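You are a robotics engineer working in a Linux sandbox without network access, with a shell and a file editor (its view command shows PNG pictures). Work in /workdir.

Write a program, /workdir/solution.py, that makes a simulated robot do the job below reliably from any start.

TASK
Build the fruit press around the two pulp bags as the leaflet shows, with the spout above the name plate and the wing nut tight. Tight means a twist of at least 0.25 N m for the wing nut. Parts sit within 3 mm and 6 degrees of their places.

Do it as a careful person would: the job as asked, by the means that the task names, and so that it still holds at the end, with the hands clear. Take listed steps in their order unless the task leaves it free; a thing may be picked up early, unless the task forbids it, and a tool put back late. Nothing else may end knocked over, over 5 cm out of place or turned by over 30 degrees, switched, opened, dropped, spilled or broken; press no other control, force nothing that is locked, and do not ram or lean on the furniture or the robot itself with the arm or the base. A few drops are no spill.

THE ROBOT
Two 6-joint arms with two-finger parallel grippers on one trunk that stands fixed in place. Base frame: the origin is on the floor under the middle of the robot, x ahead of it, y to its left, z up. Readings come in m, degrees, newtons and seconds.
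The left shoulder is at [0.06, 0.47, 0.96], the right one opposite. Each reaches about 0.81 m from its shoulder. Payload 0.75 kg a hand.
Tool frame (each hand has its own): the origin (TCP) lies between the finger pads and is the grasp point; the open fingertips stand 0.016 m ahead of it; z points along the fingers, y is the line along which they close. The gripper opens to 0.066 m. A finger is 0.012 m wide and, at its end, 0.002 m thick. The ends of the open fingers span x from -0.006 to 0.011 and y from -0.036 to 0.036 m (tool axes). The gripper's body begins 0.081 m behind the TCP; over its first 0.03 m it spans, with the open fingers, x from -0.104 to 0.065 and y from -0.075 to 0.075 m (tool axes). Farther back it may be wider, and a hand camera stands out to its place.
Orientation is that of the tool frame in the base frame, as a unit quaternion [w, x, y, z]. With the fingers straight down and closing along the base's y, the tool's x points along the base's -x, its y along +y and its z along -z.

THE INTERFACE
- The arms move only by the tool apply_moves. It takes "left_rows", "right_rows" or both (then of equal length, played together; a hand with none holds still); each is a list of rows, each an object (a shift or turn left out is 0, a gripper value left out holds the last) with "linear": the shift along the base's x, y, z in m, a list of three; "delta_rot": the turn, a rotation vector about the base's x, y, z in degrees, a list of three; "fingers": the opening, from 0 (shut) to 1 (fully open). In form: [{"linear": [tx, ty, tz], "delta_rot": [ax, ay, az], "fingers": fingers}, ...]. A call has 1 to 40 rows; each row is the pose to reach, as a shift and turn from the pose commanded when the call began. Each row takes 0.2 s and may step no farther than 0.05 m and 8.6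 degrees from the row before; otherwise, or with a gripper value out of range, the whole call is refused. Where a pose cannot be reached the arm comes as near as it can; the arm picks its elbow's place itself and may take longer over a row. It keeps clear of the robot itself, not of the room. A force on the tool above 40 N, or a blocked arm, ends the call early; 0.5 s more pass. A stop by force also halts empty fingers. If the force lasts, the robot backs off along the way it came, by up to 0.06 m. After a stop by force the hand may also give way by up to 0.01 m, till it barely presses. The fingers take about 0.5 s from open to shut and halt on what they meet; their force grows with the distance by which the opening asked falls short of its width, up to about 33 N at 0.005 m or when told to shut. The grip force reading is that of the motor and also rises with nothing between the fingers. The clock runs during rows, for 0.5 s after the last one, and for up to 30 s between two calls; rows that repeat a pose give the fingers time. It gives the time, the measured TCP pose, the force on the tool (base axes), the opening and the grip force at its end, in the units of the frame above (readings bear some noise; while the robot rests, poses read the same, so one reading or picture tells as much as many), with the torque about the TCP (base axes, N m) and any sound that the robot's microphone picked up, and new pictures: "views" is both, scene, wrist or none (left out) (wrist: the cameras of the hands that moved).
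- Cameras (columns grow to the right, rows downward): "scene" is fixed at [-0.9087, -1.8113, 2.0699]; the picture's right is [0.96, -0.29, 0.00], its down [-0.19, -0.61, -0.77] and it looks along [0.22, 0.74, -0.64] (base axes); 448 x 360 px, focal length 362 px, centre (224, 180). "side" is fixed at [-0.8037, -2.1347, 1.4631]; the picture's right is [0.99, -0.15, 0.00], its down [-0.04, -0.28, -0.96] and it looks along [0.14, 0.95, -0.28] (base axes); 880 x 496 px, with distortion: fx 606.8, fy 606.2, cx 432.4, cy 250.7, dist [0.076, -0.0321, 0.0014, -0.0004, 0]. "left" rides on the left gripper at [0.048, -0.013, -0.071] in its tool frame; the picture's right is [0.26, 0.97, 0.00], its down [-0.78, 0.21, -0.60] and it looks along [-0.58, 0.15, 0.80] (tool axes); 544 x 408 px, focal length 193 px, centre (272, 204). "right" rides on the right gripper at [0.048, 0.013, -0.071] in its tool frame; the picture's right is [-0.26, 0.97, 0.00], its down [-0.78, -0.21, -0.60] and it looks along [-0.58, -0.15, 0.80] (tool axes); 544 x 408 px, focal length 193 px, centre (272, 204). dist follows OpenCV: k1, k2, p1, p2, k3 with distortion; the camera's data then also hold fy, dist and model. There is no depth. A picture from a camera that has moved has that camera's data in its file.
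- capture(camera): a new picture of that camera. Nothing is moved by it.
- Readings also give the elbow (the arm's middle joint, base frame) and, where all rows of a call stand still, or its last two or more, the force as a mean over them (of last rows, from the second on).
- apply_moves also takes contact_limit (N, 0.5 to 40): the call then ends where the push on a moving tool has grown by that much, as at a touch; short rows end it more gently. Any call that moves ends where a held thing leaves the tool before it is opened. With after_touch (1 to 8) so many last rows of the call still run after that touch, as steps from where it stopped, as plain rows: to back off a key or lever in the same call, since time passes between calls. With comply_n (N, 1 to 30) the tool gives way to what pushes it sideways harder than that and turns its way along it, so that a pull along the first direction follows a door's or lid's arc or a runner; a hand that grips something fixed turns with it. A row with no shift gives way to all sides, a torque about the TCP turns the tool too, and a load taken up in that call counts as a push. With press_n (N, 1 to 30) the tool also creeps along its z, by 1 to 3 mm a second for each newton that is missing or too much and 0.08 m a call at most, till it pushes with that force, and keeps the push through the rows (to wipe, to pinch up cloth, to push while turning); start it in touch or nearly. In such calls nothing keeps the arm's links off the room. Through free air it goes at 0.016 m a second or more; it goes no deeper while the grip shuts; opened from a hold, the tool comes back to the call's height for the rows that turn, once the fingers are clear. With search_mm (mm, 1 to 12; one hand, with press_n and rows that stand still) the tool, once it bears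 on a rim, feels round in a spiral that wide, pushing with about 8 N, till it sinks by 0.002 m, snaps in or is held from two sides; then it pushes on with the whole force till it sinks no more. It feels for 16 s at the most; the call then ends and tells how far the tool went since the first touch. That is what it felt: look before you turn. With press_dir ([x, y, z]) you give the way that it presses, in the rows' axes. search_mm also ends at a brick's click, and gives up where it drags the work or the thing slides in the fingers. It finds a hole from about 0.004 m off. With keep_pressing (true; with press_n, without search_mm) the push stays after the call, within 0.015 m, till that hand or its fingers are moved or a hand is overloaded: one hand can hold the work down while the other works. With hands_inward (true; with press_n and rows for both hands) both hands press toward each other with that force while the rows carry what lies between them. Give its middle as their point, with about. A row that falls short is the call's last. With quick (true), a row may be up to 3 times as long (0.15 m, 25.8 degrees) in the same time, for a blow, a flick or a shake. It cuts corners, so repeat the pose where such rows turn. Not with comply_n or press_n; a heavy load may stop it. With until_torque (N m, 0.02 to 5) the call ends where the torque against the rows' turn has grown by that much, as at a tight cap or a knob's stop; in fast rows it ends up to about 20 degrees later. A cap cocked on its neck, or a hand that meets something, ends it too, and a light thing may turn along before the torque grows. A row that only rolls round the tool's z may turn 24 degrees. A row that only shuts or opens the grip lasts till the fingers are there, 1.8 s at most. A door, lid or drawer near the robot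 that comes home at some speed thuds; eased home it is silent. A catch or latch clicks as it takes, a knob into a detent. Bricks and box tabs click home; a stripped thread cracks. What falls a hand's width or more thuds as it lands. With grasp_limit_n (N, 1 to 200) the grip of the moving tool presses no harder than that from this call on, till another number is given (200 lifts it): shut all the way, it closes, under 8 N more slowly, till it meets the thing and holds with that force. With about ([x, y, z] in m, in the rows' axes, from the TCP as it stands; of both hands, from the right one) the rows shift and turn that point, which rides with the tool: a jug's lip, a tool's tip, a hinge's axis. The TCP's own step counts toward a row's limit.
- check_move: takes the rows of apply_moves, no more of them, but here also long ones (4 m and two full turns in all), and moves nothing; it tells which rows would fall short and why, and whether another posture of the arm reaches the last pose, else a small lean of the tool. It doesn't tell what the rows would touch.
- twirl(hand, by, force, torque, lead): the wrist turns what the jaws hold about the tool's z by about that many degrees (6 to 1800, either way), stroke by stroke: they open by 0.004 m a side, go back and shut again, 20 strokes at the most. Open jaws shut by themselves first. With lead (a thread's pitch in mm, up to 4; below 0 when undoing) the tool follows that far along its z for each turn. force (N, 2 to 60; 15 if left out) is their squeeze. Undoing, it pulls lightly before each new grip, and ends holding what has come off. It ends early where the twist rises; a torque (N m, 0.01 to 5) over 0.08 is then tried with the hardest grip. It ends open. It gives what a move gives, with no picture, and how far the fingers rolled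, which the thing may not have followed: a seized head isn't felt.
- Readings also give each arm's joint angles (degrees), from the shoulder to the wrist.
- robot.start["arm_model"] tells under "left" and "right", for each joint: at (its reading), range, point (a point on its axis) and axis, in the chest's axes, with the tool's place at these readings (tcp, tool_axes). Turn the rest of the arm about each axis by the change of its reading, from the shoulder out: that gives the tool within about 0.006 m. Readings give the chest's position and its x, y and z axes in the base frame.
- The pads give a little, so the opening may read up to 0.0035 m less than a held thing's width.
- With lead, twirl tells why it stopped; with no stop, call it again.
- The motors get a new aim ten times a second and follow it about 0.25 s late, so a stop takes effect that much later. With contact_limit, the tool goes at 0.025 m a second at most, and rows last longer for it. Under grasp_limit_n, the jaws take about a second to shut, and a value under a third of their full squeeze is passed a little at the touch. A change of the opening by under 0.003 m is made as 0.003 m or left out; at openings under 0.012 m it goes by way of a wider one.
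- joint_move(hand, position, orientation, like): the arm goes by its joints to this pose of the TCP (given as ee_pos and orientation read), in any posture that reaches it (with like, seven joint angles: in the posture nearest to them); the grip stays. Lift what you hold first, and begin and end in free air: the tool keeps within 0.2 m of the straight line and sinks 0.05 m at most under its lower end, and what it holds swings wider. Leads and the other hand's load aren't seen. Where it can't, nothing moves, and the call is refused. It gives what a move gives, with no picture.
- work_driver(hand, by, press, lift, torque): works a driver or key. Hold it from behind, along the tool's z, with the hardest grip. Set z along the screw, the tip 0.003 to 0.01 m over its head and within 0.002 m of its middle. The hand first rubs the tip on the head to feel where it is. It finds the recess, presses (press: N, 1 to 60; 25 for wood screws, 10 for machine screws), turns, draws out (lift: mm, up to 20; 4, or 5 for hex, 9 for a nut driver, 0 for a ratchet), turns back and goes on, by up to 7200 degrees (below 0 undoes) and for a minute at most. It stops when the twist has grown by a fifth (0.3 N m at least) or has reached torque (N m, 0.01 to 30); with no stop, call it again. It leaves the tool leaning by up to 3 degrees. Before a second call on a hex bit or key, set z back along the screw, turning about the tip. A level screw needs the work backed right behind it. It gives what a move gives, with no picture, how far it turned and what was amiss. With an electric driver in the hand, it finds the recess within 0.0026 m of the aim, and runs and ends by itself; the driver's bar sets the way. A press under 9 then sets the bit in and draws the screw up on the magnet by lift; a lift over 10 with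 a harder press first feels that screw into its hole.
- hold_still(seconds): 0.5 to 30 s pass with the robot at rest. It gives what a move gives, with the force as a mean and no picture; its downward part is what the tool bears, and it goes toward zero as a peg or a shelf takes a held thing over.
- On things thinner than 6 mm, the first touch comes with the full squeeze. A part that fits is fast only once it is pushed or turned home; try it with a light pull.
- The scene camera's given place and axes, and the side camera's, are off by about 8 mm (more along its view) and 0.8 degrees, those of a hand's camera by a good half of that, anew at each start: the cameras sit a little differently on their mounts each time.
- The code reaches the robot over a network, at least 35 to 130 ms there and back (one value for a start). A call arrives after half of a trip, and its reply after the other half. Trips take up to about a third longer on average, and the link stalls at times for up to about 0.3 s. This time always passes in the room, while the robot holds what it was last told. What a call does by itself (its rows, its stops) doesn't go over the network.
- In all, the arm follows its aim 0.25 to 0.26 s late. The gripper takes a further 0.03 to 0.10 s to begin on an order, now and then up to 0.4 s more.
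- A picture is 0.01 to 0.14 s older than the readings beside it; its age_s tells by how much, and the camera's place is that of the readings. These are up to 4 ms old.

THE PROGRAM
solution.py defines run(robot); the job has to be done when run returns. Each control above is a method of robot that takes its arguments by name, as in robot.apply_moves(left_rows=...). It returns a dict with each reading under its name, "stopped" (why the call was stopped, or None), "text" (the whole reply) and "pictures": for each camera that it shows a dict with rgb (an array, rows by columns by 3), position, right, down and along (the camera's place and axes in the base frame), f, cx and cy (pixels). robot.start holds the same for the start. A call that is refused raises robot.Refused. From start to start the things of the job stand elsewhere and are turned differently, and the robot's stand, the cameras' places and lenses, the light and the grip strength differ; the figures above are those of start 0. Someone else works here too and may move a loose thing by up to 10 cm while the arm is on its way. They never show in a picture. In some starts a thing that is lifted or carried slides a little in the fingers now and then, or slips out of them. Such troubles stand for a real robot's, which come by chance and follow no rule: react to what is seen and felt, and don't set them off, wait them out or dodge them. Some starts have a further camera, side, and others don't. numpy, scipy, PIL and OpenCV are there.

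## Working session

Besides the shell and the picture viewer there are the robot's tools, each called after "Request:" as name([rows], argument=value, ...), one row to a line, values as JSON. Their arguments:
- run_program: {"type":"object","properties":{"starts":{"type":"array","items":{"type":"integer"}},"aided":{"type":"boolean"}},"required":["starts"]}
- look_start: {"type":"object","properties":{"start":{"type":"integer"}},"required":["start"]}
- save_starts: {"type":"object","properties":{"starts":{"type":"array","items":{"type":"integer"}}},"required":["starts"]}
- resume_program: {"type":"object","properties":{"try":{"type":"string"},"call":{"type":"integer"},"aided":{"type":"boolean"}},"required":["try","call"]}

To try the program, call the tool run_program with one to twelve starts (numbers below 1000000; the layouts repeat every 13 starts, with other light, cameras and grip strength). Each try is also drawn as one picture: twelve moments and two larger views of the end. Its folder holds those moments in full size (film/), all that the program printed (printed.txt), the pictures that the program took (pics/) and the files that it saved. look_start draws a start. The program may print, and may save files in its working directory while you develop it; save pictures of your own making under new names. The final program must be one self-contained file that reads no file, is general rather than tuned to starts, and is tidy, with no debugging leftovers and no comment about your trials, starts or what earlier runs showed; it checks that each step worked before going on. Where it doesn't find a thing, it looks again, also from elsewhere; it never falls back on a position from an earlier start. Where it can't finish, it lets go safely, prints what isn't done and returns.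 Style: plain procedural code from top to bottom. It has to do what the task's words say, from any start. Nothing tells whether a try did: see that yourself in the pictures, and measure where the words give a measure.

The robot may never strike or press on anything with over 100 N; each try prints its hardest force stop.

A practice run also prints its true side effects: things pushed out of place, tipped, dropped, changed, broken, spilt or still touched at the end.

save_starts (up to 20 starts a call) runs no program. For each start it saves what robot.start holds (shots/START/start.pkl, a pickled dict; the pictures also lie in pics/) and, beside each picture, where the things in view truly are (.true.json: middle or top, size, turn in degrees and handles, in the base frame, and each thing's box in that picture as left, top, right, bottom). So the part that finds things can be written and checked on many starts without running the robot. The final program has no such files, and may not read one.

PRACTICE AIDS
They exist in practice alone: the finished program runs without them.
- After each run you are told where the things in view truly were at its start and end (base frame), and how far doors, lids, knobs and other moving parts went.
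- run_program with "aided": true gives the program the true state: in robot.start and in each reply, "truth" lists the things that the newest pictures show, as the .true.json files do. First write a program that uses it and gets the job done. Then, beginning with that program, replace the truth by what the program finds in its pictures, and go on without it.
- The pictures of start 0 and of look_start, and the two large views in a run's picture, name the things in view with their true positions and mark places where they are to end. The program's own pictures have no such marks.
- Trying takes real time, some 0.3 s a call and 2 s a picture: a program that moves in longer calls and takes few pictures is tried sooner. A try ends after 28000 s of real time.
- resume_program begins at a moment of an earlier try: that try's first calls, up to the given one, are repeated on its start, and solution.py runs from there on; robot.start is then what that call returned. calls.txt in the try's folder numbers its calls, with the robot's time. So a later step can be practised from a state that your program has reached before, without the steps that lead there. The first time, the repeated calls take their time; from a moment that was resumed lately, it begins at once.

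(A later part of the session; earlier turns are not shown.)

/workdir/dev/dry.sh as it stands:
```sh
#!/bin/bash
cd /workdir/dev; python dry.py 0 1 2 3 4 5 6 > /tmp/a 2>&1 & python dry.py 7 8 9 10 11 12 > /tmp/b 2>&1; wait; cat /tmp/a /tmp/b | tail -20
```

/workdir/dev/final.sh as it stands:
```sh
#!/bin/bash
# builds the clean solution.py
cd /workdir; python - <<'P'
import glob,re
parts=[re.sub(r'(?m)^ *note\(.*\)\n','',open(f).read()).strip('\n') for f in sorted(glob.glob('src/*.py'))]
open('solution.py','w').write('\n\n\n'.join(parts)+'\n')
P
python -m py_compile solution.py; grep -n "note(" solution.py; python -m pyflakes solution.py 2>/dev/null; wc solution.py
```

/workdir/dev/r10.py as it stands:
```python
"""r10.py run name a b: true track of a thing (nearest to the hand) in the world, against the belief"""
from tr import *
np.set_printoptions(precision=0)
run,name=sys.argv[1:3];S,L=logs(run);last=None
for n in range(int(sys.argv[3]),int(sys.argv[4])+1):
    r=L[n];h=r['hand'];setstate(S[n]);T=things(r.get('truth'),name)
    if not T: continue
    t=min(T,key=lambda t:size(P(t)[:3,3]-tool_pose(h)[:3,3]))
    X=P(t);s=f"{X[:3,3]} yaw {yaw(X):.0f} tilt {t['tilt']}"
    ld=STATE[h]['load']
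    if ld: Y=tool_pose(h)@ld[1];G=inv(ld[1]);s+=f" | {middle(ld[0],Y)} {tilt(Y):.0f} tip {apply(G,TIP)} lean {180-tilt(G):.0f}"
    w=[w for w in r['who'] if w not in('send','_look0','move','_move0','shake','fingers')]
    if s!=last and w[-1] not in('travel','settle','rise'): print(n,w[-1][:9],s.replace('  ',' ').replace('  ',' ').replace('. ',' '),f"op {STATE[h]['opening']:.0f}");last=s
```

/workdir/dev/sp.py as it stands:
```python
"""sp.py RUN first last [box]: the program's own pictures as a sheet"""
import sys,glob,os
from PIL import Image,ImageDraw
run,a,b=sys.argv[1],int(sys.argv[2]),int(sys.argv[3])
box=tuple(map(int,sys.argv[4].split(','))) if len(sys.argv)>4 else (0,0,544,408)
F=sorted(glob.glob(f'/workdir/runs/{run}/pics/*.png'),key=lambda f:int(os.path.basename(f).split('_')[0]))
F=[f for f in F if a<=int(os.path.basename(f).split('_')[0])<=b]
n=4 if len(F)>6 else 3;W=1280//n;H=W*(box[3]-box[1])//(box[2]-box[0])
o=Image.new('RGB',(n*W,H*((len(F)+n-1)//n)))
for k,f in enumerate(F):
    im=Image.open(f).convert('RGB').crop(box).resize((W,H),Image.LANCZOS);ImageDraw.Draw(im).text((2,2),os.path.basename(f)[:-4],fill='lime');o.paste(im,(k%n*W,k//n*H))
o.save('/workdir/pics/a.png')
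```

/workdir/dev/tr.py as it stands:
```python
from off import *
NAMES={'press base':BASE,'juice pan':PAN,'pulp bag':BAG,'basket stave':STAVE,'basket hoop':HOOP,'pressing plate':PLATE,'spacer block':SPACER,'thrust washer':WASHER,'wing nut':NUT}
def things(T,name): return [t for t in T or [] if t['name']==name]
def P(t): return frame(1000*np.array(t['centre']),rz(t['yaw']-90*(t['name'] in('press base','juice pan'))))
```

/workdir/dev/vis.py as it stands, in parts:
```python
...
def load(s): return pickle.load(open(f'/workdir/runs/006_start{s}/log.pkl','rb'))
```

```bash
cd /workdir/dev; python r10.py 046_start143 'pulp bag' 278 325 | cut -c1-130; grep "sight_load" ../runs/046_start143/notes.txt | grep "pulp" | head -8 | cut -c1-100
```

```text
280 sink [636 424 781.] yaw -2 tilt 0 op 47
283 close_on [636 424 781.] yaw -2 tilt 0 | [635 427 780.] 0 tip [-14 0 29.] lean 25 op 27
284 pick_up [636 424 820.] yaw -2 tilt 0 | [636 428 819.] 0 tip [-14 0 29.] lean 25 op 27
285 look [636 424 820.] yaw -2 tilt 0 | [635 427 820.] 0 tip [-13 0 29.] lean 25 op 27
295 look [ 355 -116 836.] yaw -102 tilt 4 | [ 355 -113 836.] 0 tip [-13 1 28.] lean 25 op 27
300 look [ 355 -119 843.] yaw -104 tilt 4 | [ 355 -116 843.] 0 tip [-13 1 27.] lean 25 op 27
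305 look [ 355 -118 839.] yaw -104 tilt 4 | [ 355 -114 839.] 0 tip [-13 1 27.] lean 25 op 27
306 sink [ 355 -119 830.] yaw -104 tilt 4 | [ 355 -115 830.] 0 tip [-13 1 27.] lean 25 op 27
307 sink [ 357 -120 829.] yaw -104 tilt 4 | [ 357 -116 829.] 0 tip [-13 1 27.] lean 25 op 27
308 sink [ 357 -120 835.] yaw -104 tilt 4 | [ 357 -117 835.] 1 tip [-13 1 27.] lean 25 op 27
314 look [ 357 -120 840.] yaw -103 tilt 3 | [ 358 -117 840.] 0 tip [-13 1 27.] lean 25 op 27
319 look [ 357 -117 837.] yaw -103 tilt 3 | [ 357 -114 837.] 0 tip [-13 1 27.] lean 25 op 27
320 sink [ 356 -117 830.] yaw -104 tilt 3 | [ 357 -114 830.] 0 tip [-13 1 27.] lean 25 op 27
321 sink [ 357 -120 836.] yaw -103 tilt 3 | [ 358 -116 836.] 1 tip [-13 1 27.] lean 25 op 27
322 sink [ 357 -118 827.] yaw -103 tilt 3 op 27
323 let_go [ 356 -119 826.] yaw -103 tilt 0 op 36
[285 v49] sight_load pulp bag 0.39 0.48 [-0.2 -0.3  0.6  0.  -0.  -0.6]
[285 v49] sight_load pulp bag 0.45 0.55 [-1.3 -0.4  1.1  0.  -0.  -2.6]
[295 v50] sight_load pulp bag 0.35 0.48 [-0.5  0.1  0.9 -0.  -0.   0.9]
[295 v50] sight_load pulp bag 0.38 0.53 [-0.1  1.   1.9 -0.  -0.   2.4]
[300 v51] sight_load pulp bag 0.38 0.53 [ 0.1  0.2  0.5 -0.   0.   0.3]
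[300 v51] sight_load pulp bag 0.39 0.55 [ 0.2  0.4  0.7 -0.   0.   0.9]
[305 v52] sight_load pulp bag 0.38 0.52 [ 0.1  0.3  0.1 -0.   0.   0. ]
[305 v52] sight_load pulp bag 0.37 0.51 [ 0.1  0.5  0.3 -0.   0.  -0. ]
```

```bash
cd /workdir; dev/final.sh; timeout 560 bash dev/dry.sh > /dev/null; cat /tmp/a /tmp/b | grep -E '!|\(|Err' | cut -c1-200; cat /tmp/a /tmp/b | wc -l
```

```text
 1724 10938 84398 solution.py
13
```

Request:
run_program(starts=[125,126,127,128,129,131,132,133,134,135,156,169])

```text
start 125: the program ran to its end; ended at 2802 s after 989 calls; force stops 0; side effects: none; picture: runs/050_start125/film.png
truly, at the start (base frame, m): press base middle [0.498, -0.068, 0.851], turned -72.0 degrees; juice pan middle [0.528, 0.125, 0.763], turned -90.0 degrees; pulp bag middle [0.639, 0.257, 0.781], turned 1.0 degrees; pulp bag middle [0.638, 0.317, 0.781], turned 1.0 degrees; basket stave middle [0.575, -0.22, 0.798], turned -85.0 degrees; basket stave middle [0.579, -0.272, 0.798], turned -85.0 degrees; basket stave middle [0.584, -0.324, 0.798], turned -85.0 degrees; basket stave middle [0.588, -0.376, 0.798], turned -85.0 degrees; basket stave middle [0.631, -0.216, 0.798], turned -85.0 degrees; basket stave middle [0.635, -0.267, 0.798], turned -85.0 degrees; basket stave middle [0.639, -0.319, 0.798], turned -85.0 degrees; basket stave middle [0.644, -0.371, 0.798], turned -85.0 degrees; basket hoop middle [0.489, 0.331, 0.758], turned -55.0 degrees; pressing plate middle [0.526, -0.523, 0.765], turned -87.0 degrees; spacer block middle [0.455, -0.228, 0.759], turned -83.0 degrees; spacer block middle [0.488, -0.319, 0.759], turned -84.0 degrees
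truly, at the end (base frame, m): press base middle [0.339, -0.121, 0.851], turned -99.0 degrees; juice pan middle [0.328, -0.119, 0.795], turned -100.0 degrees; pulp bag middle [0.317, -0.115, 0.826], turned -101.0 degrees; pulp bag middle [0.362, -0.125, 0.826], turned -99.0 degrees; basket stave middle [0.312, -0.081, 0.829], turned -144.0 degrees; basket stave middle [0.388, -0.129, 0.829], turned 80.0 degrees; basket stave middle [0.348, -0.073, 0.829], turned 171.0 degrees; basket stave middle [0.379, -0.093, 0.829], turned 125.0 degrees; basket stave middle [0.3, -0.149, 0.829], turned -55.0 degrees; basket stave middle [0.33, -0.17, 0.829], turned -10.0 degrees; basket stave middle [0.291, -0.113, 0.829], turned -100.0 degrees; basket stave middle [0.368, -0.161, 0.829], turned 35.0 degrees; basket hoop middle [0.338, -0.121, 0.866], turned 174.0 degrees; pressing plate middle [0.34, -0.121, 0.868], turned -22.0 degrees; spacer block middle [0.34, -0.121, 0.892], turned -78.0 degrees; spacer block middle [0.34, -0.121, 0.91], turned -50.0 degrees
The wing nut is down on the washer, tightened with 0.50 N m.
The press is built.

start 126: the program ran to its end; ended at 3928 s after 1421 calls; force stops 0; side effects: none; picture: runs/050_start126/film.png
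truly, at the start (base frame, m): press base middle [0.554, -0.056, 0.851], turned -85.0 degrees; juice pan middle [0.477, 0.144, 0.763], turned -93.0 degrees; pulp bag middle [0.637, 0.293, 0.781], turned -5.0 degrees; pulp bag middle [0.642, 0.353, 0.781], turned -5.0 degrees; basket stave middle [0.567, -0.237, 0.798], turned -70.0 degrees; basket stave middle [0.585, -0.285, 0.798], turned -70.0 degrees; basket stave middle [0.603, -0.334, 0.798], turned -70.0 degrees; basket stave middle [0.621, -0.383, 0.798], turned -70.0 degrees; basket stave middle [0.619, -0.217, 0.798], turned -70.0 degrees; basket stave middle [0.637, -0.266, 0.798], turned -70.0 degrees; basket stave middle [0.656, -0.314, 0.798], turned -70.0 degrees; basket stave middle [0.674, -0.363, 0.798], turned -70.0 degrees; basket hoop middle [0.461, 0.318, 0.758], turned -108.0 degrees; pressing plate middle [0.683, -0.487, 0.765], turned -108.0 degrees; spacer block middle [0.486, -0.192, 0.759], turned -118.0 degrees; spacer block middle [0.39, -0.223, 0.759], turned -56.0 degrees
truly, at the end (base frame, m): press base middle [0.328, -0.115, 0.851], turned -107.0 degrees; juice pan middle [0.317, -0.111, 0.795], turned -109.0 degrees; pulp bag middle [0.347, -0.123, 0.826], turned -109.0 degrees; pulp bag middle [0.308, -0.106, 0.826], turned -109.0 degrees; basket stave middle [0.343, -0.069, 0.829], turned 161.0 degrees; basket stave middle [0.372, -0.093, 0.829], turned 116.0 degrees; basket stave middle [0.374, -0.13, 0.829], turned 71.0 degrees; basket stave middle [0.306, -0.071, 0.829], turned -154.0 degrees; basket stave middle [0.282, -0.099, 0.829], turned -108.0 degrees; basket stave middle [0.349, -0.158, 0.829], turned 26.0 degrees; basket stave middle [0.312, -0.16, 0.829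], turned -19.0 degrees; basket stave middle [0.284, -0.136, 0.829], turned 116.0 degrees; basket hoop middle [0.328, -0.113, 0.866], turned -68.0 degrees; pressing plate middle [0.329, -0.114, 0.868], turned 57.0 degrees; spacer block middle [0.328, -0.114, 0.91], turned -159.0 degrees; spacer block middle [0.329, -0.114, 0.892], turned -27.0 degrees
Mishap at the pulp bag: the pulp bag does not sit at its place.
Mishap at the stave: the stave has slid in the fingers.
Mishap at the stave: the stave is not where it was.
Mishap at the pressing plate: the pressing plate has slid in the fingers.
The wing nut is down on the washer, tightened with 0.46 N m.
The press is built.

start 127: the program ran to its end; ended at 3111 s after 1119 calls; force stops 0; side effects: none; picture: runs/050_start127/film.png
truly, at the start (base frame, m): press base middle [0.482, -0.058, 0.851], turned -80.0 degrees; juice pan middle [0.528, 0.125, 0.763], turned -90.0 degrees; pulp bag middle [0.65, 0.254, 0.781], turned 4.0 degrees; pulp bag middle [0.645, 0.314, 0.781], turned 4.0 degrees; basket stave middle [0.571, -0.228, 0.798], turned -97.0 degrees; basket stave middle [0.564, -0.279, 0.798], turned -97.0 degrees; basket stave middle [0.558, -0.331, 0.798], turned -97.0 degrees; basket stave middle [0.552, -0.383, 0.798], turned -97.0 degrees; basket stave middle [0.626, -0.235, 0.798], turned -97.0 degrees; basket stave middle [0.62, -0.286, 0.798], turned -97.0 degrees; basket stave middle [0.614, -0.338, 0.798], turned -97.0 degrees; basket stave middle [0.607, -0.389, 0.798], turned -97.0 degrees; basket hoop middle [0.476, 0.33, 0.758], turned -114.0 degrees; pressing plate middle [0.66, -0.49, 0.765], turned -97.0 degrees; spacer block middle [0.475, -0.229, 0.759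], turned -113.0 degrees; spacer block middle [0.4, -0.3, 0.759], turned -92.0 degrees
truly, at the end (base frame, m): press base middle [0.331, -0.118, 0.851], turned -104.0 degrees; juice pan middle [0.32, -0.114, 0.795], turned -105.0 degrees; pulp bag middle [0.31, -0.111, 0.826], turned -106.0 degrees; pulp bag middle [0.353, -0.123, 0.826], turned -107.0 degrees; basket stave middle [0.356, -0.159, 0.829], turned 30.0 degrees; basket stave middle [0.378, -0.13, 0.829], turned 75.0 degrees; basket stave middle [0.344, -0.07, 0.829], turned 165.0 degrees; basket stave middle [0.373, -0.093, 0.829], turned 121.0 degrees; basket stave middle [0.289, -0.141, 0.829], turned -60.0 degrees; basket stave middle [0.318, -0.165, 0.829], turned -15.0 degrees; basket stave middle [0.283, -0.105, 0.829], turned -104.0 degrees; basket stave middle [0.307, -0.075, 0.829], turned -150.0 degrees; basket hoop middle [0.332, -0.118, 0.866], turned 111.0 degrees; pressing plate middle [0.332, -0.117, 0.868], turned -53.0 degrees; spacer block middle [0.332, -0.117, 0.892], turned -68.0 degrees; spacer block middle [0.332, -0.117, 0.91], turned -62.0 degrees
The wing nut is down on the washer, tightened with 0.51 N m.
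The press is built.

start 128: the program ran to its end; ended at 3405 s after 1205 calls; force stops 0; side effects: none; picture: runs/050_start128/film.png
truly, at the start (base frame, m): press base middle [0.577, -0.181, 0.851], turned -78.0 degrees; juice pan middle [0.541, 0.009, 0.763], turned -92.0 degrees; pulp bag middle [0.665, 0.178, 0.781], turned 12.0 degrees; pulp bag middle [0.653, 0.237, 0.781], turned 12.0 degrees; basket stave middle [0.573, -0.328, 0.798], turned -85.0 degrees; basket stave middle [0.577, -0.38, 0.798], turned -85.0 degrees; basket stave middle [0.582, -0.432, 0.798], turned -85.0 degrees; basket stave middle [0.586, -0.484, 0.798], turned -85.0 degrees; basket stave middle [0.629, -0.323, 0.798], turned -85.0 degrees; basket stave middle [0.633, -0.375, 0.798], turned -85.0 degrees; basket stave middle [0.638, -0.427, 0.798], turned -85.0 degrees; basket stave middle [0.642, -0.479, 0.798], turned -85.0 degrees; basket hoop middle [0.375, 0.186, 0.758], turned -73.0 degrees; pressing plate middle [0.494, -0.623, 0.765], turned -121.0 degrees; spacer block middle [0.501, -0.325, 0.759], turned -92.0 degrees; spacer block middle [0.49, -0.455, 0.759], turned -109.0 degrees
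truly, at the end (base frame, m): press base middle [0.328, -0.134, 0.851], turned -98.0 degrees; juice pan middle [0.316, -0.133, 0.795], turned -99.0 degrees; pulp bag middle [0.304, -0.13, 0.826], turned -100.0 degrees; pulp bag middle [0.349, -0.138, 0.826], turned -100.0 degrees; basket stave middle [0.278, -0.128, 0.829], turned -99.0 degrees; basket stave middle [0.335, -0.086, 0.829], turned 171.0 degrees; basket stave middle [0.366, -0.106, 0.829], turned 125.0 degrees; basket stave middle [0.299, -0.095, 0.829], turned -143.0 degrees; basket stave middle [0.375, -0.142, 0.829], turned 81.0 degrees; basket stave middle [0.288, -0.164, 0.829], turned -54.0 degrees; basket stave middle [0.32, -0.183, 0.829], turned -9.0 degrees; basket stave middle [0.356, -0.174, 0.829], turned 37.0 degrees; basket hoop middle [0.326, -0.134, 0.866], turned 6.0 degrees; pressing plate middle [0.328, -0.134, 0.868], turned -55.0 degrees; spacer block middle [0.328, -0.133, 0.892], turned -57.0 degrees; spacer block middle [0.328, -0.133, 0.91], turned -58.0 degrees
The wing nut is down on the washer, tightened with 0.45 N m.
The press is built.

start 129: the program ran to its end; ended at 2793 s after 994 calls; force stops 0; side effects: none; picture: runs/050_start129/film.png
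truly, at the start (base frame, m): press base middle [0.486, -0.086, 0.851], turned -98.0 degrees; juice pan middle [0.475, 0.121, 0.763], turned -89.0 degrees; pulp bag middle [0.637, 0.3, 0.781], turned -7.0 degrees; pulp bag middle [0.645, 0.36, 0.781], turned -7.0 degrees; basket stave middle [0.578, -0.234, 0.798], turned -88.0 degrees; basket stave middle [0.58, -0.286, 0.798], turned -88.0 degrees; basket stave middle [0.581, -0.338, 0.798], turned -88.0 degrees; basket stave middle [0.583, -0.39, 0.798], turned -88.0 degrees; basket stave middle [0.634, -0.232, 0.798], turned -88.0 degrees; basket stave middle [0.636, -0.284, 0.798], turned -88.0 degrees; basket stave middle [0.637, -0.336, 0.798], turned -88.0 degrees; basket stave middle [0.639, -0.388, 0.798], turned -88.0 degrees; basket hoop middle [0.466, 0.297, 0.758], turned -110.0 degrees; pressing plate middle [0.552, -0.491, 0.765], turned -106.0 degrees; spacer block middle [0.472, -0.232, 0.759], turned -113.0 degrees; spacer block middle [0.507, -0.349, 0.759], turned -86.0 degrees
truly, at the end (base frame, m): press base middle [0.345, -0.114, 0.851], turned -106.0 degrees; juice pan middle [0.335, -0.11, 0.795], turned -108.0 degrees; pulp bag middle [0.366, -0.121, 0.826], turned -107.0 degrees; pulp bag middle [0.323, -0.107, 0.826], turned -108.0 degrees; basket stave middle [0.323, -0.07, 0.829], turned -152.0 degrees; basket stave middle [0.393, -0.128, 0.829], turned 72.0 degrees; basket stave middle [0.36, -0.067, 0.829], turned 162.0 degrees; basket stave middle [0.388, -0.091, 0.829], turned 117.0 degrees; basket stave middle [0.302, -0.136, 0.829], turned -63.0 degrees; basket stave middle [0.33, -0.161, 0.829], turned -17.0 degrees; basket stave middle [0.298, -0.099, 0.829], turned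 -107.0 degrees; basket stave middle [0.369, -0.157, 0.829], turned 27.0 degrees; basket hoop middle [0.345, -0.115, 0.866], turned -69.0 degrees; pressing plate middle [0.346, -0.114, 0.868], turned -48.0 degrees; spacer block middle [0.346, -0.115, 0.892], turned -98.0 degrees; spacer block middle [0.346, -0.115, 0.91], turned -45.0 degrees
The wing nut is down on the washer, tightened with 0.47 N m.
The press is built.

start 131: the program ran to its end; ended at 2932 s after 1061 calls; force stops 0; side effects: none; picture: runs/050_start131/film.png
truly, at the start (base frame, m): press base middle [0.578, -0.07, 0.851], turned -91.0 degrees; juice pan middle [0.482, 0.125, 0.763], turned -85.0 degrees; pulp bag middle [0.646, 0.23, 0.781], turned -3.0 degrees; pulp bag middle [0.649, 0.29, 0.781], turned -3.0 degrees; basket stave middle [0.583, -0.232, 0.798], turned -91.0 degrees; basket stave middle [0.581, -0.284, 0.798], turned -91.0 degrees; basket stave middle [0.58, -0.336, 0.798], turned -91.0 degrees; basket stave middle [0.579, -0.388, 0.798], turned -91.0 degrees; basket stave middle [0.638, -0.233, 0.798], turned -91.0 degrees; basket stave middle [0.637, -0.285, 0.798], turned -91.0 degrees; basket stave middle [0.636, -0.337, 0.798], turned -91.0 degrees; basket stave middle [0.635, -0.389, 0.798], turned -91.0 degrees; basket hoop middle [0.499, 0.311, 0.758], turned -76.0 degrees; pressing plate middle [0.489, -0.489, 0.765], turned -83.0 degrees; spacer block middle [0.369, -0.181, 0.759], turned -90.0 degrees; spacer block middle [0.465, -0.229, 0.759], turned -84.0 degrees
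truly, at the end (base frame, m): press base middle [0.329, -0.12, 0.851], turned -105.0 degrees; juice pan middle [0.318, -0.117, 0.795], turned -106.0 degrees; pulp bag middle [0.307, -0.114, 0.826], turned -107.0 degrees; pulp bag middle [0.35, -0.126, 0.826], turned -107.0 degrees; basket stave middle [0.305, -0.077, 0.829], turned -151.0 degrees; basket stave middle [0.375, -0.134, 0.829], turned 74.0 degrees; basket stave middle [0.342, -0.073, 0.829], turned 164.0 degrees; basket stave middle [0.371, -0.097, 0.829], turned 119.0 degrees; basket stave middle [0.285, -0.144, 0.829], turned -61.0 degrees; basket stave middle [0.316, -0.168, 0.829], turned -16.0 degrees; basket stave middle [0.281, -0.106, 0.829], turned -106.0 degrees; basket stave middle [0.353, -0.163, 0.829], turned 29.0 degrees; basket hoop middle [0.329, -0.121, 0.866], turned 149.0 degrees; pressing plate middle [0.329, -0.12, 0.868], turned -38.0 degrees; spacer block middle [0.329, -0.119, 0.892], turned -93.0 degrees; spacer block middle [0.329, -0.119, 0.91], turned -64.0 degrees
Mishap at the pan: the pan is not where it was.
The wing nut is down on the washer, tightened with 0.51 N m.
The press is built.

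start 132: the program ran to its end; ended at 1472 s after 510 calls; force stops 0; side effects: none; picture: runs/050_start132/film.png
truly, at the start (base frame, m): press base middle [0.517, -0.158, 0.851], turned -88.0 degrees; juice pan middle [0.503, 0.026, 0.763], turned -85.0 degrees; pulp bag middle [0.661, 0.065, 0.781], turned 2.0 degrees; pulp bag middle [0.66, 0.125, 0.781], turned 2.0 degrees; basket stave middle [0.557, -0.305, 0.798], turned -72.0 degrees; basket stave middle [0.573, -0.354, 0.798], turned -72.0 degrees; basket stave middle [0.589, -0.404, 0.798], turned -72.0 degrees; basket stave middle [0.605, -0.454, 0.798], turned -72.0 degrees; basket stave middle [0.611, -0.288, 0.798], turned -72.0 degrees; basket stave middle [0.626, -0.337, 0.798], turned -72.0 degrees; basket stave middle [0.642, -0.387, 0.798], turned -72.0 degrees; basket stave middle [0.658, -0.437, 0.798], turned -72.0 degrees; basket hoop middle [0.412, 0.208, 0.758], turned -79.0 degrees; pressing plate middle [0.552, -0.591, 0.765], turned -64.0 degrees; spacer block middle [0.459, -0.336, 0.759], turned -87.0 degrees; spacer block middle [0.374, -0.297, 0.759], turned -59.0 degrees
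truly, at the end (base frame, m): press base middle [0.32, -0.128, 0.851], turned -107.0 degrees; juice pan middle [0.31, -0.126, 0.795], turned -107.0 degrees; pulp bag middle [0.672, 0.018, 0.77], turned 11.0 degrees; pulp bag middle [0.34, -0.133, 0.827], turned 165.0 degrees; basket stave middle [0.557, -0.305, 0.798], turned -72.0 degrees; basket stave middle [0.573, -0.354, 0.798], turned -72.0 degrees; basket stave middle [0.589, -0.404, 0.798], turned -72.0 degrees; basket stave middle [0.605, -0.454, 0.798], turned -72.0 degrees; basket stave middle [0.611, -0.288, 0.798], turned -72.0 degrees; basket stave middle [0.626, -0.337, 0.798], turned -72.0 degrees; basket stave middle [0.642, -0.387, 0.798], turned -72.0 degrees; basket stave middle [0.658, -0.437, 0.798], turned -72.0 degrees; basket hoop middle [0.412, 0.208, 0.758], turned -79.0 degrees; pressing plate middle [0.552, -0.591, 0.765], turned -64.0 degrees; spacer block middle [0.459, -0.336, 0.759], turned -87.0 degrees; spacer block middle [0.266, -0.469, 0.759], turned -73.0 degrees
Mishap at the pulp bag: stopped in row 11 (left hand): the held thing left the tool.
Mishap at the pulp bag: the fingers missed the pulp bag.
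Mishap at the pulp bag: stopped in row 10 (left hand): the held thing left the tool.
Mishap at the pulp bag: the pulp bag is not where it was.
Mishap at the pulp bag: the pulp bag does not sit at its place.
Mishap at the pulp bag: there is no room to grip the pulp bag.
Mishap at the pulp bag: there is no room to grip the pulp bag.
Mishap at the pulp bag: there is no room to grip the pulp bag.
Mishap at the pulp bag: there is no room to grip the pulp bag.
Mishap at the pulp bag: there is no room to grip the pulp bag.
Mishap at the pulp bag: there is no room to grip the pulp bag.
Gave up, as there is no room to grip the pulp bag. Not done: pulp bag, stave, stave, stave, stave, stave, stave, stave, stave, check of the staves, hoop, check of the staves, pressing plate, spacer, spacer, washer, wing nut, tightening.

start 133: the program ran to its end; ended at 3277 s after 1165 calls; force stops 0; side effects: none; picture: runs/050_start133/film.png
truly, at the start (base frame, m): press base middle [0.561, -0.191, 0.851], turned -86.0 degrees; juice pan middle [0.506, 0.014, 0.763], turned -88.0 degrees; pulp bag middle [0.711, 0.178, 0.781], turned 14.0 degrees; pulp bag middle [0.696, 0.236, 0.781], turned 14.0 degrees; basket stave middle [0.564, -0.336, 0.798], turned -89.0 degrees; basket stave middle [0.565, -0.388, 0.798], turned -89.0 degrees; basket stave middle [0.566, -0.44, 0.798], turned -89.0 degrees; basket stave middle [0.567, -0.492, 0.798], turned -89.0 degrees; basket stave middle [0.62, -0.335, 0.798], turned -89.0 degrees; basket stave middle [0.621, -0.387, 0.798], turned -89.0 degrees; basket stave middle [0.622, -0.439, 0.798], turned -89.0 degrees; basket stave middle [0.623, -0.491, 0.798], turned -89.0 degrees; basket hoop middle [0.419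, 0.235, 0.758], turned -88.0 degrees; pressing plate middle [0.537, -0.585, 0.765], turned -79.0 degrees; spacer block middle [0.402, -0.247, 0.759], turned -91.0 degrees; spacer block middle [0.49, -0.349, 0.759], turned -91.0 degrees
truly, at the end (base frame, m): press base middle [0.327, -0.133, 0.851], turned -98.0 degrees; juice pan middle [0.316, -0.132, 0.795], turned -98.0 degrees; pulp bag middle [0.304, -0.131, 0.826], turned -98.0 degrees; pulp bag middle [0.349, -0.136, 0.826], turned -99.0 degrees; basket stave middle [0.356, -0.173, 0.829], turned 37.0 degrees; basket stave middle [0.299, -0.094, 0.829], turned -143.0 degrees; basket stave middle [0.367, -0.104, 0.829], turned 127.0 degrees; basket stave middle [0.334, -0.086, 0.829], turned 172.0 degrees; basket stave middle [0.376, -0.14, 0.829], turned 82.0 degrees; basket stave middle [0.289, -0.163, 0.829], turned -53.0 degrees; basket stave middle [0.279, -0.126, 0.829], turned -98.0 degrees; basket stave middle [0.321, -0.182, 0.829], turned -8.0 degrees; basket hoop middle [0.326, -0.133, 0.866], turned 157.0 degrees; pressing plate middle [0.328, -0.133, 0.868], turned -13.0 degrees; spacer block middle [0.328, -0.133, 0.892], turned -72.0 degrees; spacer block middle [0.328, -0.132, 0.91], turned -55.0 degrees
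The wing nut is down on the washer, tightened with 0.46 N m.
The press is built.

start 134: the program ran to its end; ended at 2529 s after 914 calls; force stops 0; side effects: none; picture: runs/050_start134/film.png
truly, at the start (base frame, m): press base middle [0.542, -0.063, 0.851], turned -80.0 degrees; juice pan middle [0.505, 0.146, 0.763], turned -90.0 degrees; pulp bag middle [0.65, 0.245, 0.781], turned 0.0 degrees; pulp bag middle [0.65, 0.305, 0.781], turned 0.0 degrees; basket stave middle [0.557, -0.22, 0.798], turned -87.0 degrees; basket stave middle [0.56, -0.272, 0.798], turned -87.0 degrees; basket stave middle [0.563, -0.324, 0.798], turned -87.0 degrees; basket stave middle [0.566, -0.376, 0.798], turned -87.0 degrees; basket stave middle [0.613, -0.217, 0.798], turned -87.0 degrees; basket stave middle [0.616, -0.269, 0.798], turned -87.0 degrees; basket stave middle [0.619, -0.321, 0.798], turned -87.0 degrees; basket stave middle [0.622, -0.373, 0.798], turned -87.0 degrees; basket hoop middle [0.515, 0.334, 0.758], turned -87.0 degrees; pressing plate middle [0.603, -0.534, 0.765], turned -56.0 degrees; spacer block middle [0.473, -0.211, 0.759], turned -102.0 degrees; spacer block middle [0.455, -0.322, 0.759], turned -70.0 degrees
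truly, at the end (base frame, m): press base middle [0.346, -0.112, 0.851], turned -102.0 degrees; juice pan middle [0.335, -0.109, 0.795], turned -103.0 degrees; pulp bag middle [0.367, -0.116, 0.826], turned -104.0 degrees; pulp bag middle [0.325, -0.107, 0.826], turned -104.0 degrees; basket stave middle [0.32, -0.071, 0.829], turned -148.0 degrees; basket stave middle [0.395, -0.122, 0.829], turned 78.0 degrees; basket stave middle [0.357, -0.064, 0.829], turned 167.0 degrees; basket stave middle [0.388, -0.085, 0.829], turned 123.0 degrees; basket stave middle [0.306, -0.139, 0.829], turned -58.0 degrees; basket stave middle [0.336, -0.159, 0.829], turned -13.0 degrees; basket stave middle [0.298, -0.101, 0.829], turned -103.0 degrees; basket stave middle [0.373, -0.153, 0.829], turned 32.0 degrees; basket hoop middle [0.345, -0.112, 0.866], turned -56.0 degrees; pressing plate middle [0.347, -0.111, 0.868], turned 10.0 degrees; spacer block middle [0.347, -0.112, 0.892], turned -86.0 degrees; spacer block middle [0.346, -0.111, 0.91], turned -37.0 degrees
The wing nut is down on the washer, tightened with 0.48 N m.
The press is built.

start 135: the program ran to its end; ended at 2479 s after 932 calls; force stops 0; side effects: none; picture: runs/050_start135/film.png
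truly, at the start (base frame, m): press base middle [0.523, -0.067, 0.851], turned -84.0 degrees; juice pan middle [0.545, 0.111, 0.763], turned -90.0 degrees; pulp bag middle [0.648, 0.262, 0.781], turned 6.0 degrees; pulp bag middle [0.642, 0.321, 0.781], turned 6.0 degrees; basket stave middle [0.591, -0.237, 0.798], turned -97.0 degrees; basket stave middle [0.585, -0.288, 0.798], turned -97.0 degrees; basket stave middle [0.578, -0.34, 0.798], turned -97.0 degrees; basket stave middle [0.572, -0.392, 0.798], turned -97.0 degrees; basket stave middle [0.647, -0.244, 0.798], turned -97.0 degrees; basket stave middle [0.64, -0.295, 0.798], turned -97.0 degrees; basket stave middle [0.634, -0.347, 0.798], turned -97.0 degrees; basket stave middle [0.628, -0.398, 0.798], turned -97.0 degrees; basket hoop middle [0.48, 0.294, 0.758], turned -67.0 degrees; pressing plate middle [0.532, -0.521, 0.765], turned -66.0 degrees; spacer block middle [0.384, -0.112, 0.759], turned -69.0 degrees; spacer block middle [0.38, -0.203, 0.759], turned -86.0 degrees
truly, at the end (base frame, m): press base middle [0.335, -0.113, 0.851], turned -105.0 degrees; juice pan middle [0.324, -0.109, 0.795], turned -105.0 degrees; pulp bag middle [0.314, -0.106, 0.826], turned -104.0 degrees; pulp bag middle [0.356, -0.118, 0.826], turned -106.0 degrees; basket stave middle [0.36, -0.154, 0.83], turned 30.0 degrees; basket stave middle [0.383, -0.126, 0.829], turned 75.0 degrees; basket stave middle [0.348, -0.065, 0.829], turned 165.0 degrees; basket stave middle [0.377, -0.088, 0.829], turned 120.0 degrees; basket stave middle [0.293, -0.137, 0.829], turned -60.0 degrees; basket stave middle [0.323, -0.16, 0.829], turned -15.0 degrees; basket stave middle [0.288, -0.099, 0.829], turned -105.0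 degrees; basket stave middle [0.311, -0.071, 0.829], turned -150.0 degrees; basket hoop middle [0.335, -0.112, 0.866], turned -68.0 degrees; pressing plate middle [0.336, -0.112, 0.868], turned -6.0 degrees; spacer block middle [0.219, -0.326, 0.759], turned -68.0 degrees; spacer block middle [0.336, -0.112, 0.892], turned -100.0 degrees
Mishap at the pulp bag: the pulp bag does not sit at its place.
Mishap at the spacer: the fingers missed the spacer.
Mishap at the spacer: the fingers missed the spacer.
Mishap at the spacer: the fingers missed the spacer.
Mishap at the spacer: the fingers missed the spacer.
Mishap at the spacer: the fingers missed the spacer.
Mishap at the spacer: the fingers missed the spacer.
Gave up, as the fingers missed the spacer. Not done: spacer, washer, wing nut, tightening.

start 156: the program ran to its end; ended at 3642 s after 1304 calls; force stops 0; side effects: none; picture: runs/050_start156/film.png
truly, at the start (base frame, m): press base middle [0.547, 0.023, 0.851], turned -88.0 degrees; juice pan middle [0.541, 0.205, 0.763], turned -86.0 degrees; pulp bag middle [0.634, 0.364, 0.781], turned -2.0 degrees; pulp bag middle [0.636, 0.424, 0.781], turned -2.0 degrees; basket stave middle [0.557, -0.141, 0.798], turned -71.0 degrees; basket stave middle [0.574, -0.19, 0.798], turned -71.0 degrees; basket stave middle [0.591, -0.239, 0.798], turned -71.0 degrees; basket stave middle [0.607, -0.288, 0.798], turned -71.0 degrees; basket stave middle [0.611, -0.123, 0.798], turned -71.0 degrees; basket stave middle [0.627, -0.172, 0.798], turned -71.0 degrees; basket stave middle [0.644, -0.221, 0.798], turned -71.0 degrees; basket stave middle [0.66, -0.271, 0.798], turned -71.0 degrees; basket hoop middle [0.46, 0.425, 0.758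], turned -72.0 degrees; pressing plate middle [0.496, -0.42, 0.765], turned -75.0 degrees; spacer block middle [0.484, -0.102, 0.759], turned -88.0 degrees; spacer block middle [0.484, -0.171, 0.759], turned -106.0 degrees
truly, at the end (base frame, m): press base middle [0.327, -0.115, 0.851], turned -100.0 degrees; juice pan middle [0.316, -0.112, 0.795], turned -101.0 degrees; pulp bag middle [0.305, -0.111, 0.826], turned -102.0 degrees; pulp bag middle [0.349, -0.12, 0.826], turned -102.0 degrees; basket stave middle [0.3, -0.073, 0.829], turned -145.0 degrees; basket stave middle [0.375, -0.123, 0.829], turned 79.0 degrees; basket stave middle [0.336, -0.066, 0.829], turned 169.0 degrees; basket stave middle [0.368, -0.087, 0.829], turned 123.0 degrees; basket stave middle [0.286, -0.141, 0.829], turned -56.0 degrees; basket stave middle [0.318, -0.162, 0.829], turned -11.0 degrees; basket stave middle [0.28, -0.105, 0.829], turned -100.0 degrees; basket stave middle [0.355, -0.154, 0.829], turned 34.0 degrees; basket hoop middle [0.327, -0.113, 0.866], turned 111.0 degrees; pressing plate middle [0.328, -0.114, 0.868], turned -24.0 degrees; spacer block middle [0.328, -0.114, 0.892], turned -142.0 degrees; spacer block middle [0.328, -0.114, 0.91], turned -95.0 degrees
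The wing nut is down on the washer, tightened with 0.48 N m.
The press is built.

start 169: the program ran to its end; ended at 2950 s after 1072 calls; force stops 0; side effects: none; picture: runs/050_start169/film.png
truly, at the start (base frame, m): press base middle [0.547, 0.023, 0.851], turned -88.0 degrees; juice pan middle [0.541, 0.205, 0.763], turned -86.0 degrees; pulp bag middle [0.634, 0.364, 0.781], turned -2.0 degrees; pulp bag middle [0.636, 0.424, 0.781], turned -2.0 degrees; basket stave middle [0.557, -0.141, 0.798], turned -71.0 degrees; basket stave middle [0.574, -0.19, 0.798], turned -71.0 degrees; basket stave middle [0.591, -0.239, 0.798], turned -71.0 degrees; basket stave middle [0.607, -0.288, 0.798], turned -71.0 degrees; basket stave middle [0.611, -0.123, 0.798], turned -71.0 degrees; basket stave middle [0.627, -0.172, 0.798], turned -71.0 degrees; basket stave middle [0.644, -0.221, 0.798], turned -71.0 degrees; basket stave middle [0.66, -0.271, 0.798], turned -71.0 degrees; basket hoop middle [0.46, 0.425, 0.758], turned -72.0 degrees; pressing plate middle [0.496, -0.42, 0.765], turned -75.0 degrees; spacer block middle [0.484, -0.102, 0.759], turned -88.0 degrees; spacer block middle [0.484, -0.171, 0.759], turned -106.0 degrees
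truly, at the end (base frame, m): press base middle [0.329, -0.112, 0.851], turned -100.0 degrees; juice pan middle [0.319, -0.11, 0.795], turned -100.0 degrees; pulp bag middle [0.308, -0.108, 0.826], turned -100.0 degrees; pulp bag middle [0.352, -0.118, 0.826], turned -101.0 degrees; basket stave middle [0.302, -0.071, 0.829], turned -145.0 degrees; basket stave middle [0.379, -0.12, 0.829], turned 80.0 degrees; basket stave middle [0.339, -0.064, 0.829], turned 170.0 degrees; basket stave middle [0.37, -0.084, 0.829], turned 123.0 degrees; basket stave middle [0.29, -0.139, 0.829], turned -56.0 degrees; basket stave middle [0.321, -0.16, 0.829], turned -11.0 degrees; basket stave middle [0.282, -0.103, 0.829], turned -100.0 degrees; basket stave middle [0.357, -0.153, 0.829], turned 35.0 degrees; basket hoop middle [0.33, -0.112, 0.866], turned 139.0 degrees; pressing plate middle [0.33, -0.111, 0.868], turned -25.0 degrees; spacer block middle [0.33, -0.112, 0.91], turned -78.0 degrees; spacer block middle [0.33, -0.111, 0.892], turned -94.0 degrees
The wing nut is down on the washer, tightened with 0.46 N m.
The press is built.
```

```bash
cd /workdir; cp solution.py /tmp/final_050.py; cp -r src /tmp/src_050; ls runs/050_start135/pics | grep png | sort -n | tail -16 | tr '\n' ' '; echo; ls runs/050_start132/pics | grep png | sort -n | awk -F_ '$1>250{printf "%s ",$1}'; a=$(ls runs/050_start135/pics | grep png | sort -n | tail -11 | head -1 | cut -d_ -f1); python dev/sp.py 050_start135 $a 2000 && echo ok
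```

```text
909_right.png 911_right.png 914_right.png 918_right.png 932_right.png 934_right.png 937_right.png 941_right.png 955_right.png 957_right.png 960_right.png 964_right.png 979_right.png 981_right.png 984_right.png 988_right.png 
257 261 271 276 281 291 297 307 314 317 321 327 339 341 345 351 361 367 377 386 394 396 399 402 406 408 413 415 418 421 424 428 430 432 434 436 438 441 445 453 463 466 473 476 482 486 498 505 510 516 518 521 527 529 532 537 539 542 547 550 553 558 560 563 ok
```

View /workdir/pics/a.png

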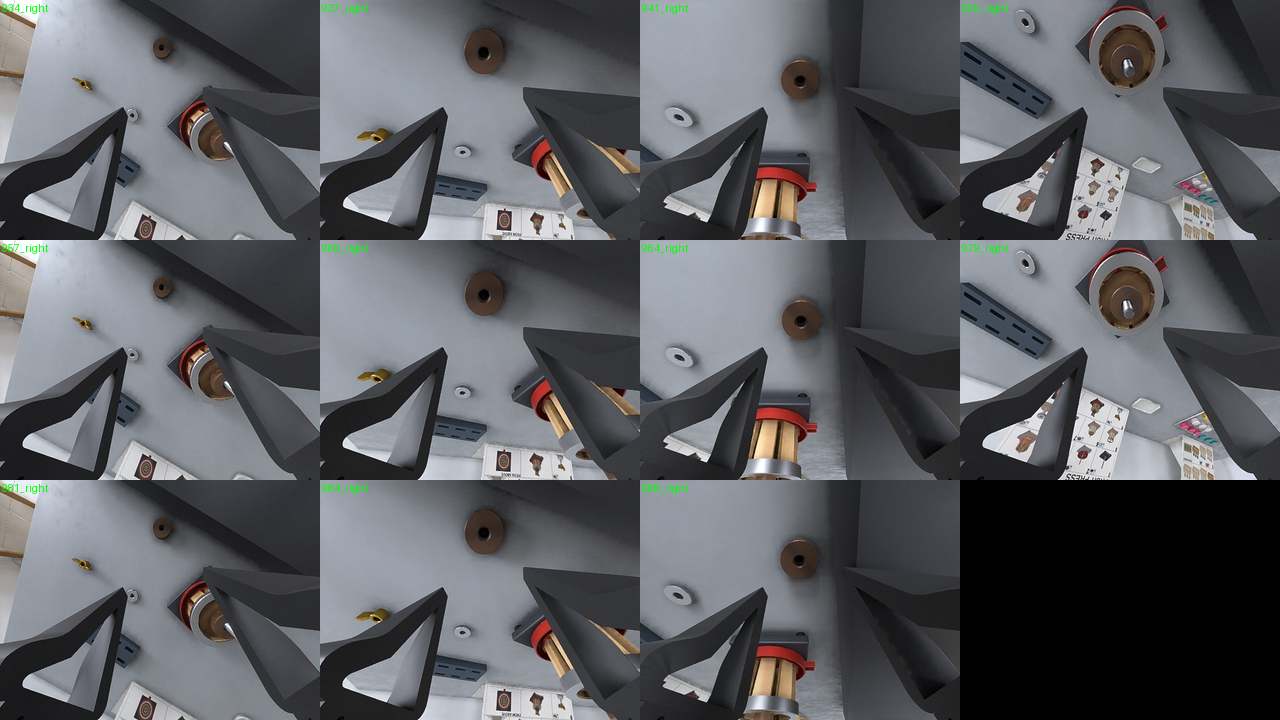

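```bash
cd /workdir; python dev/sp.py 050_start135 855 895; cp pics/a.png pics/b.png; python dev/sp.py 050_start132 386 516 60,0,484,250 && python - <<'E'
import json,glob,os
for f in sorted(glob.glob('/workdir/runs/050_start135/pics/*_right.json'),key=lambda f:int(os.path.basename(f).split('_')[0])):
    n=int(os.path.basename(f).split('_')[0])
    if 855<=n<=895 or 90<n<175: print(n,json.load(open(f))['position'],end=' ')
E
```

```text
96 [0.3371, -0.1204, 0.8824] 101 [0.2284, -0.3328, 0.8607] 111 [0.3388, -0.2228, 0.8723] 122 [0.3379, -0.2233, 0.8818] 128 [0.227, -0.4534, 0.8628] 138 [0.5186, -0.1718, 0.8287] 161 [0.3706, -0.1346, 1.0798] 166 [0.3616, -0.2044, 0.8307] 861 [0.2907, -0.1328, 1.0453] 863 [0.2869, -0.1353, 1.0452] 871 [0.2861, -0.1368, 1.0067] 874 [0.2285, -0.3307, 0.87] 885 [0.3116, -0.1361, 1.0809] 887 [0.2839, -0.3, 1.0839] 890 [0.2006, -0.3305, 0.9284] 894 [0.2058, -0.3693, 0.9104] 
```

View /workdir/pics/b.png

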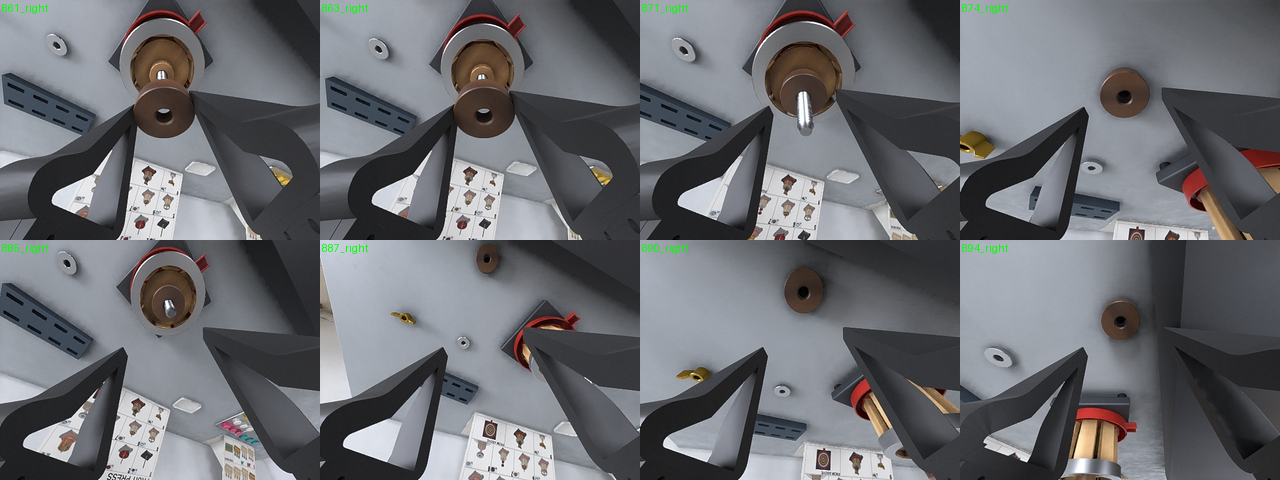

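View /workdir/pics/a.png

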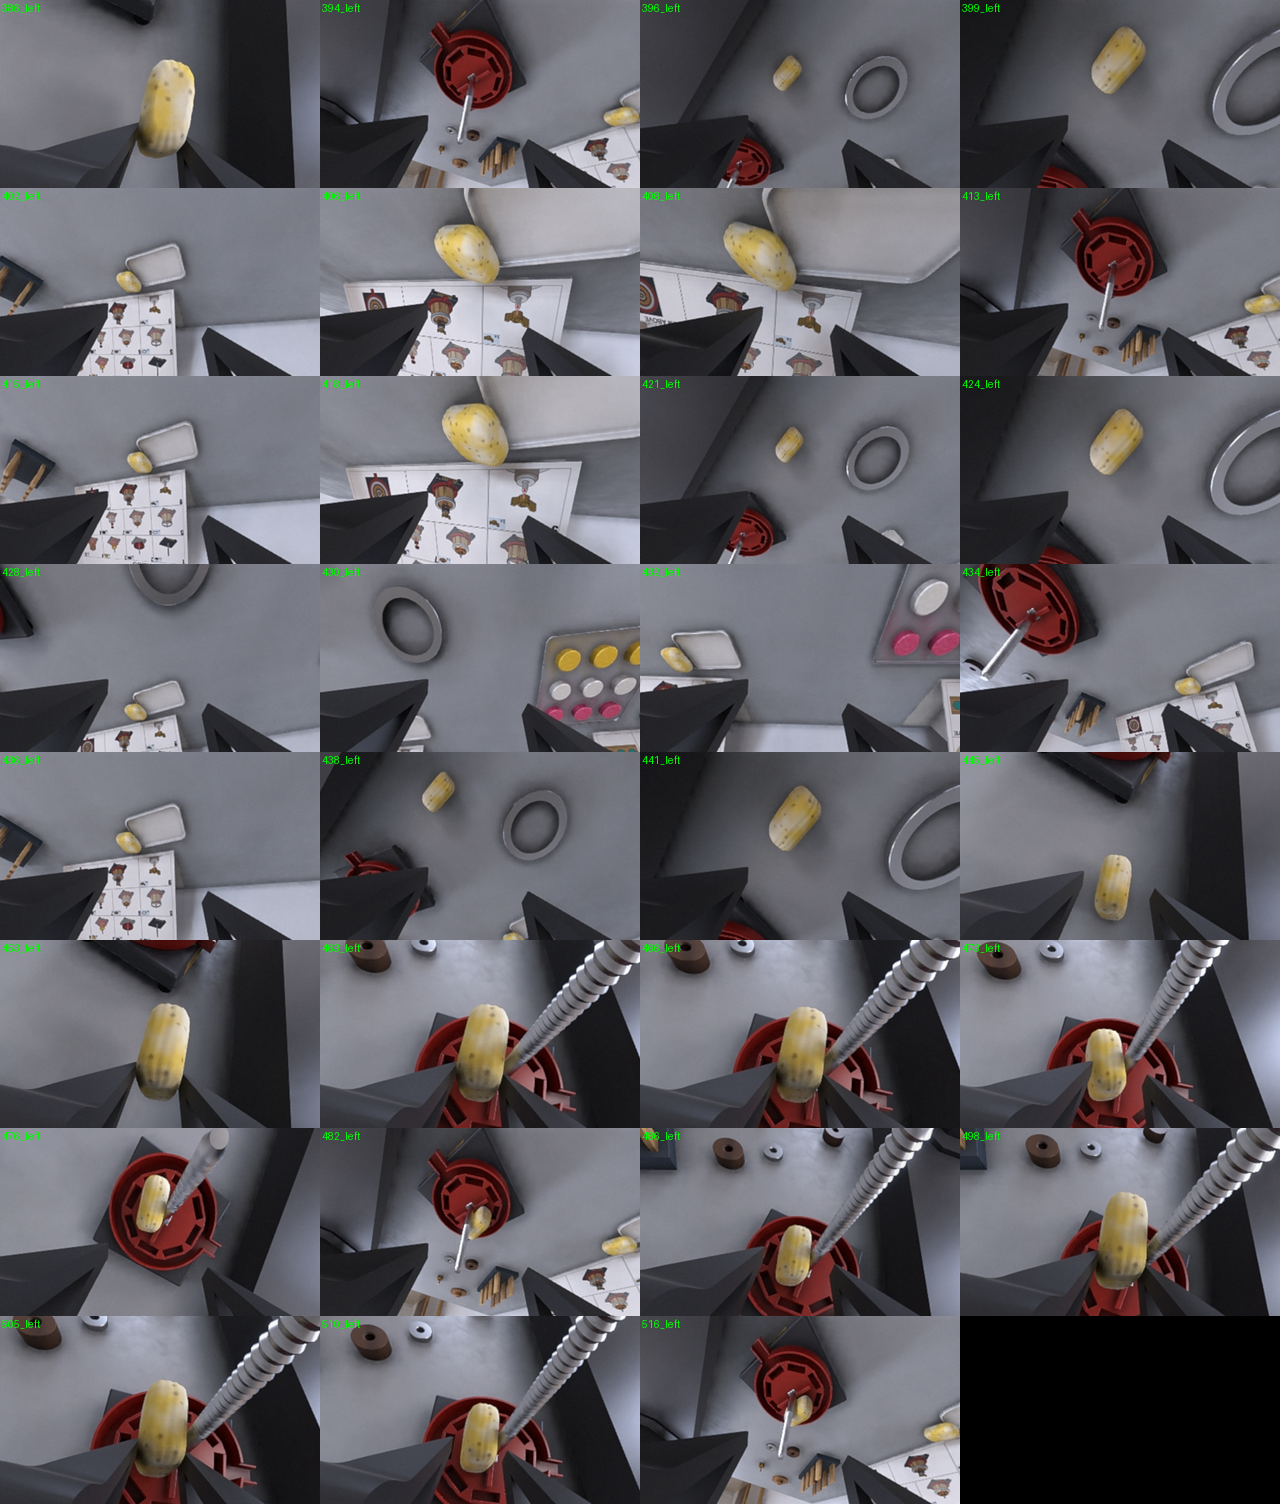

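```bash
cd /workdir; python dev/sp.py 050_start132 297 386 60,0,484,250 && echo ok; awk '{d=$2-p; p=$2; if($1>268 && $1<292) printf "%s:%.1f ", $1, d}' runs/050_start132/calls.txt
```

```text
ok
269:4.9 270:0.9 271:6.7 272:2.9 273:1.6 274:0.8 275:5.3 276:5.1 277:5.0 278:4.8 279:2.3 280:0.8 281:2.2 282:3.3 283:2.8 284:3.3 285:2.0 286:1.8 287:1.8 288:4.3 289:5.1 290:4.0 291:0.9 
```

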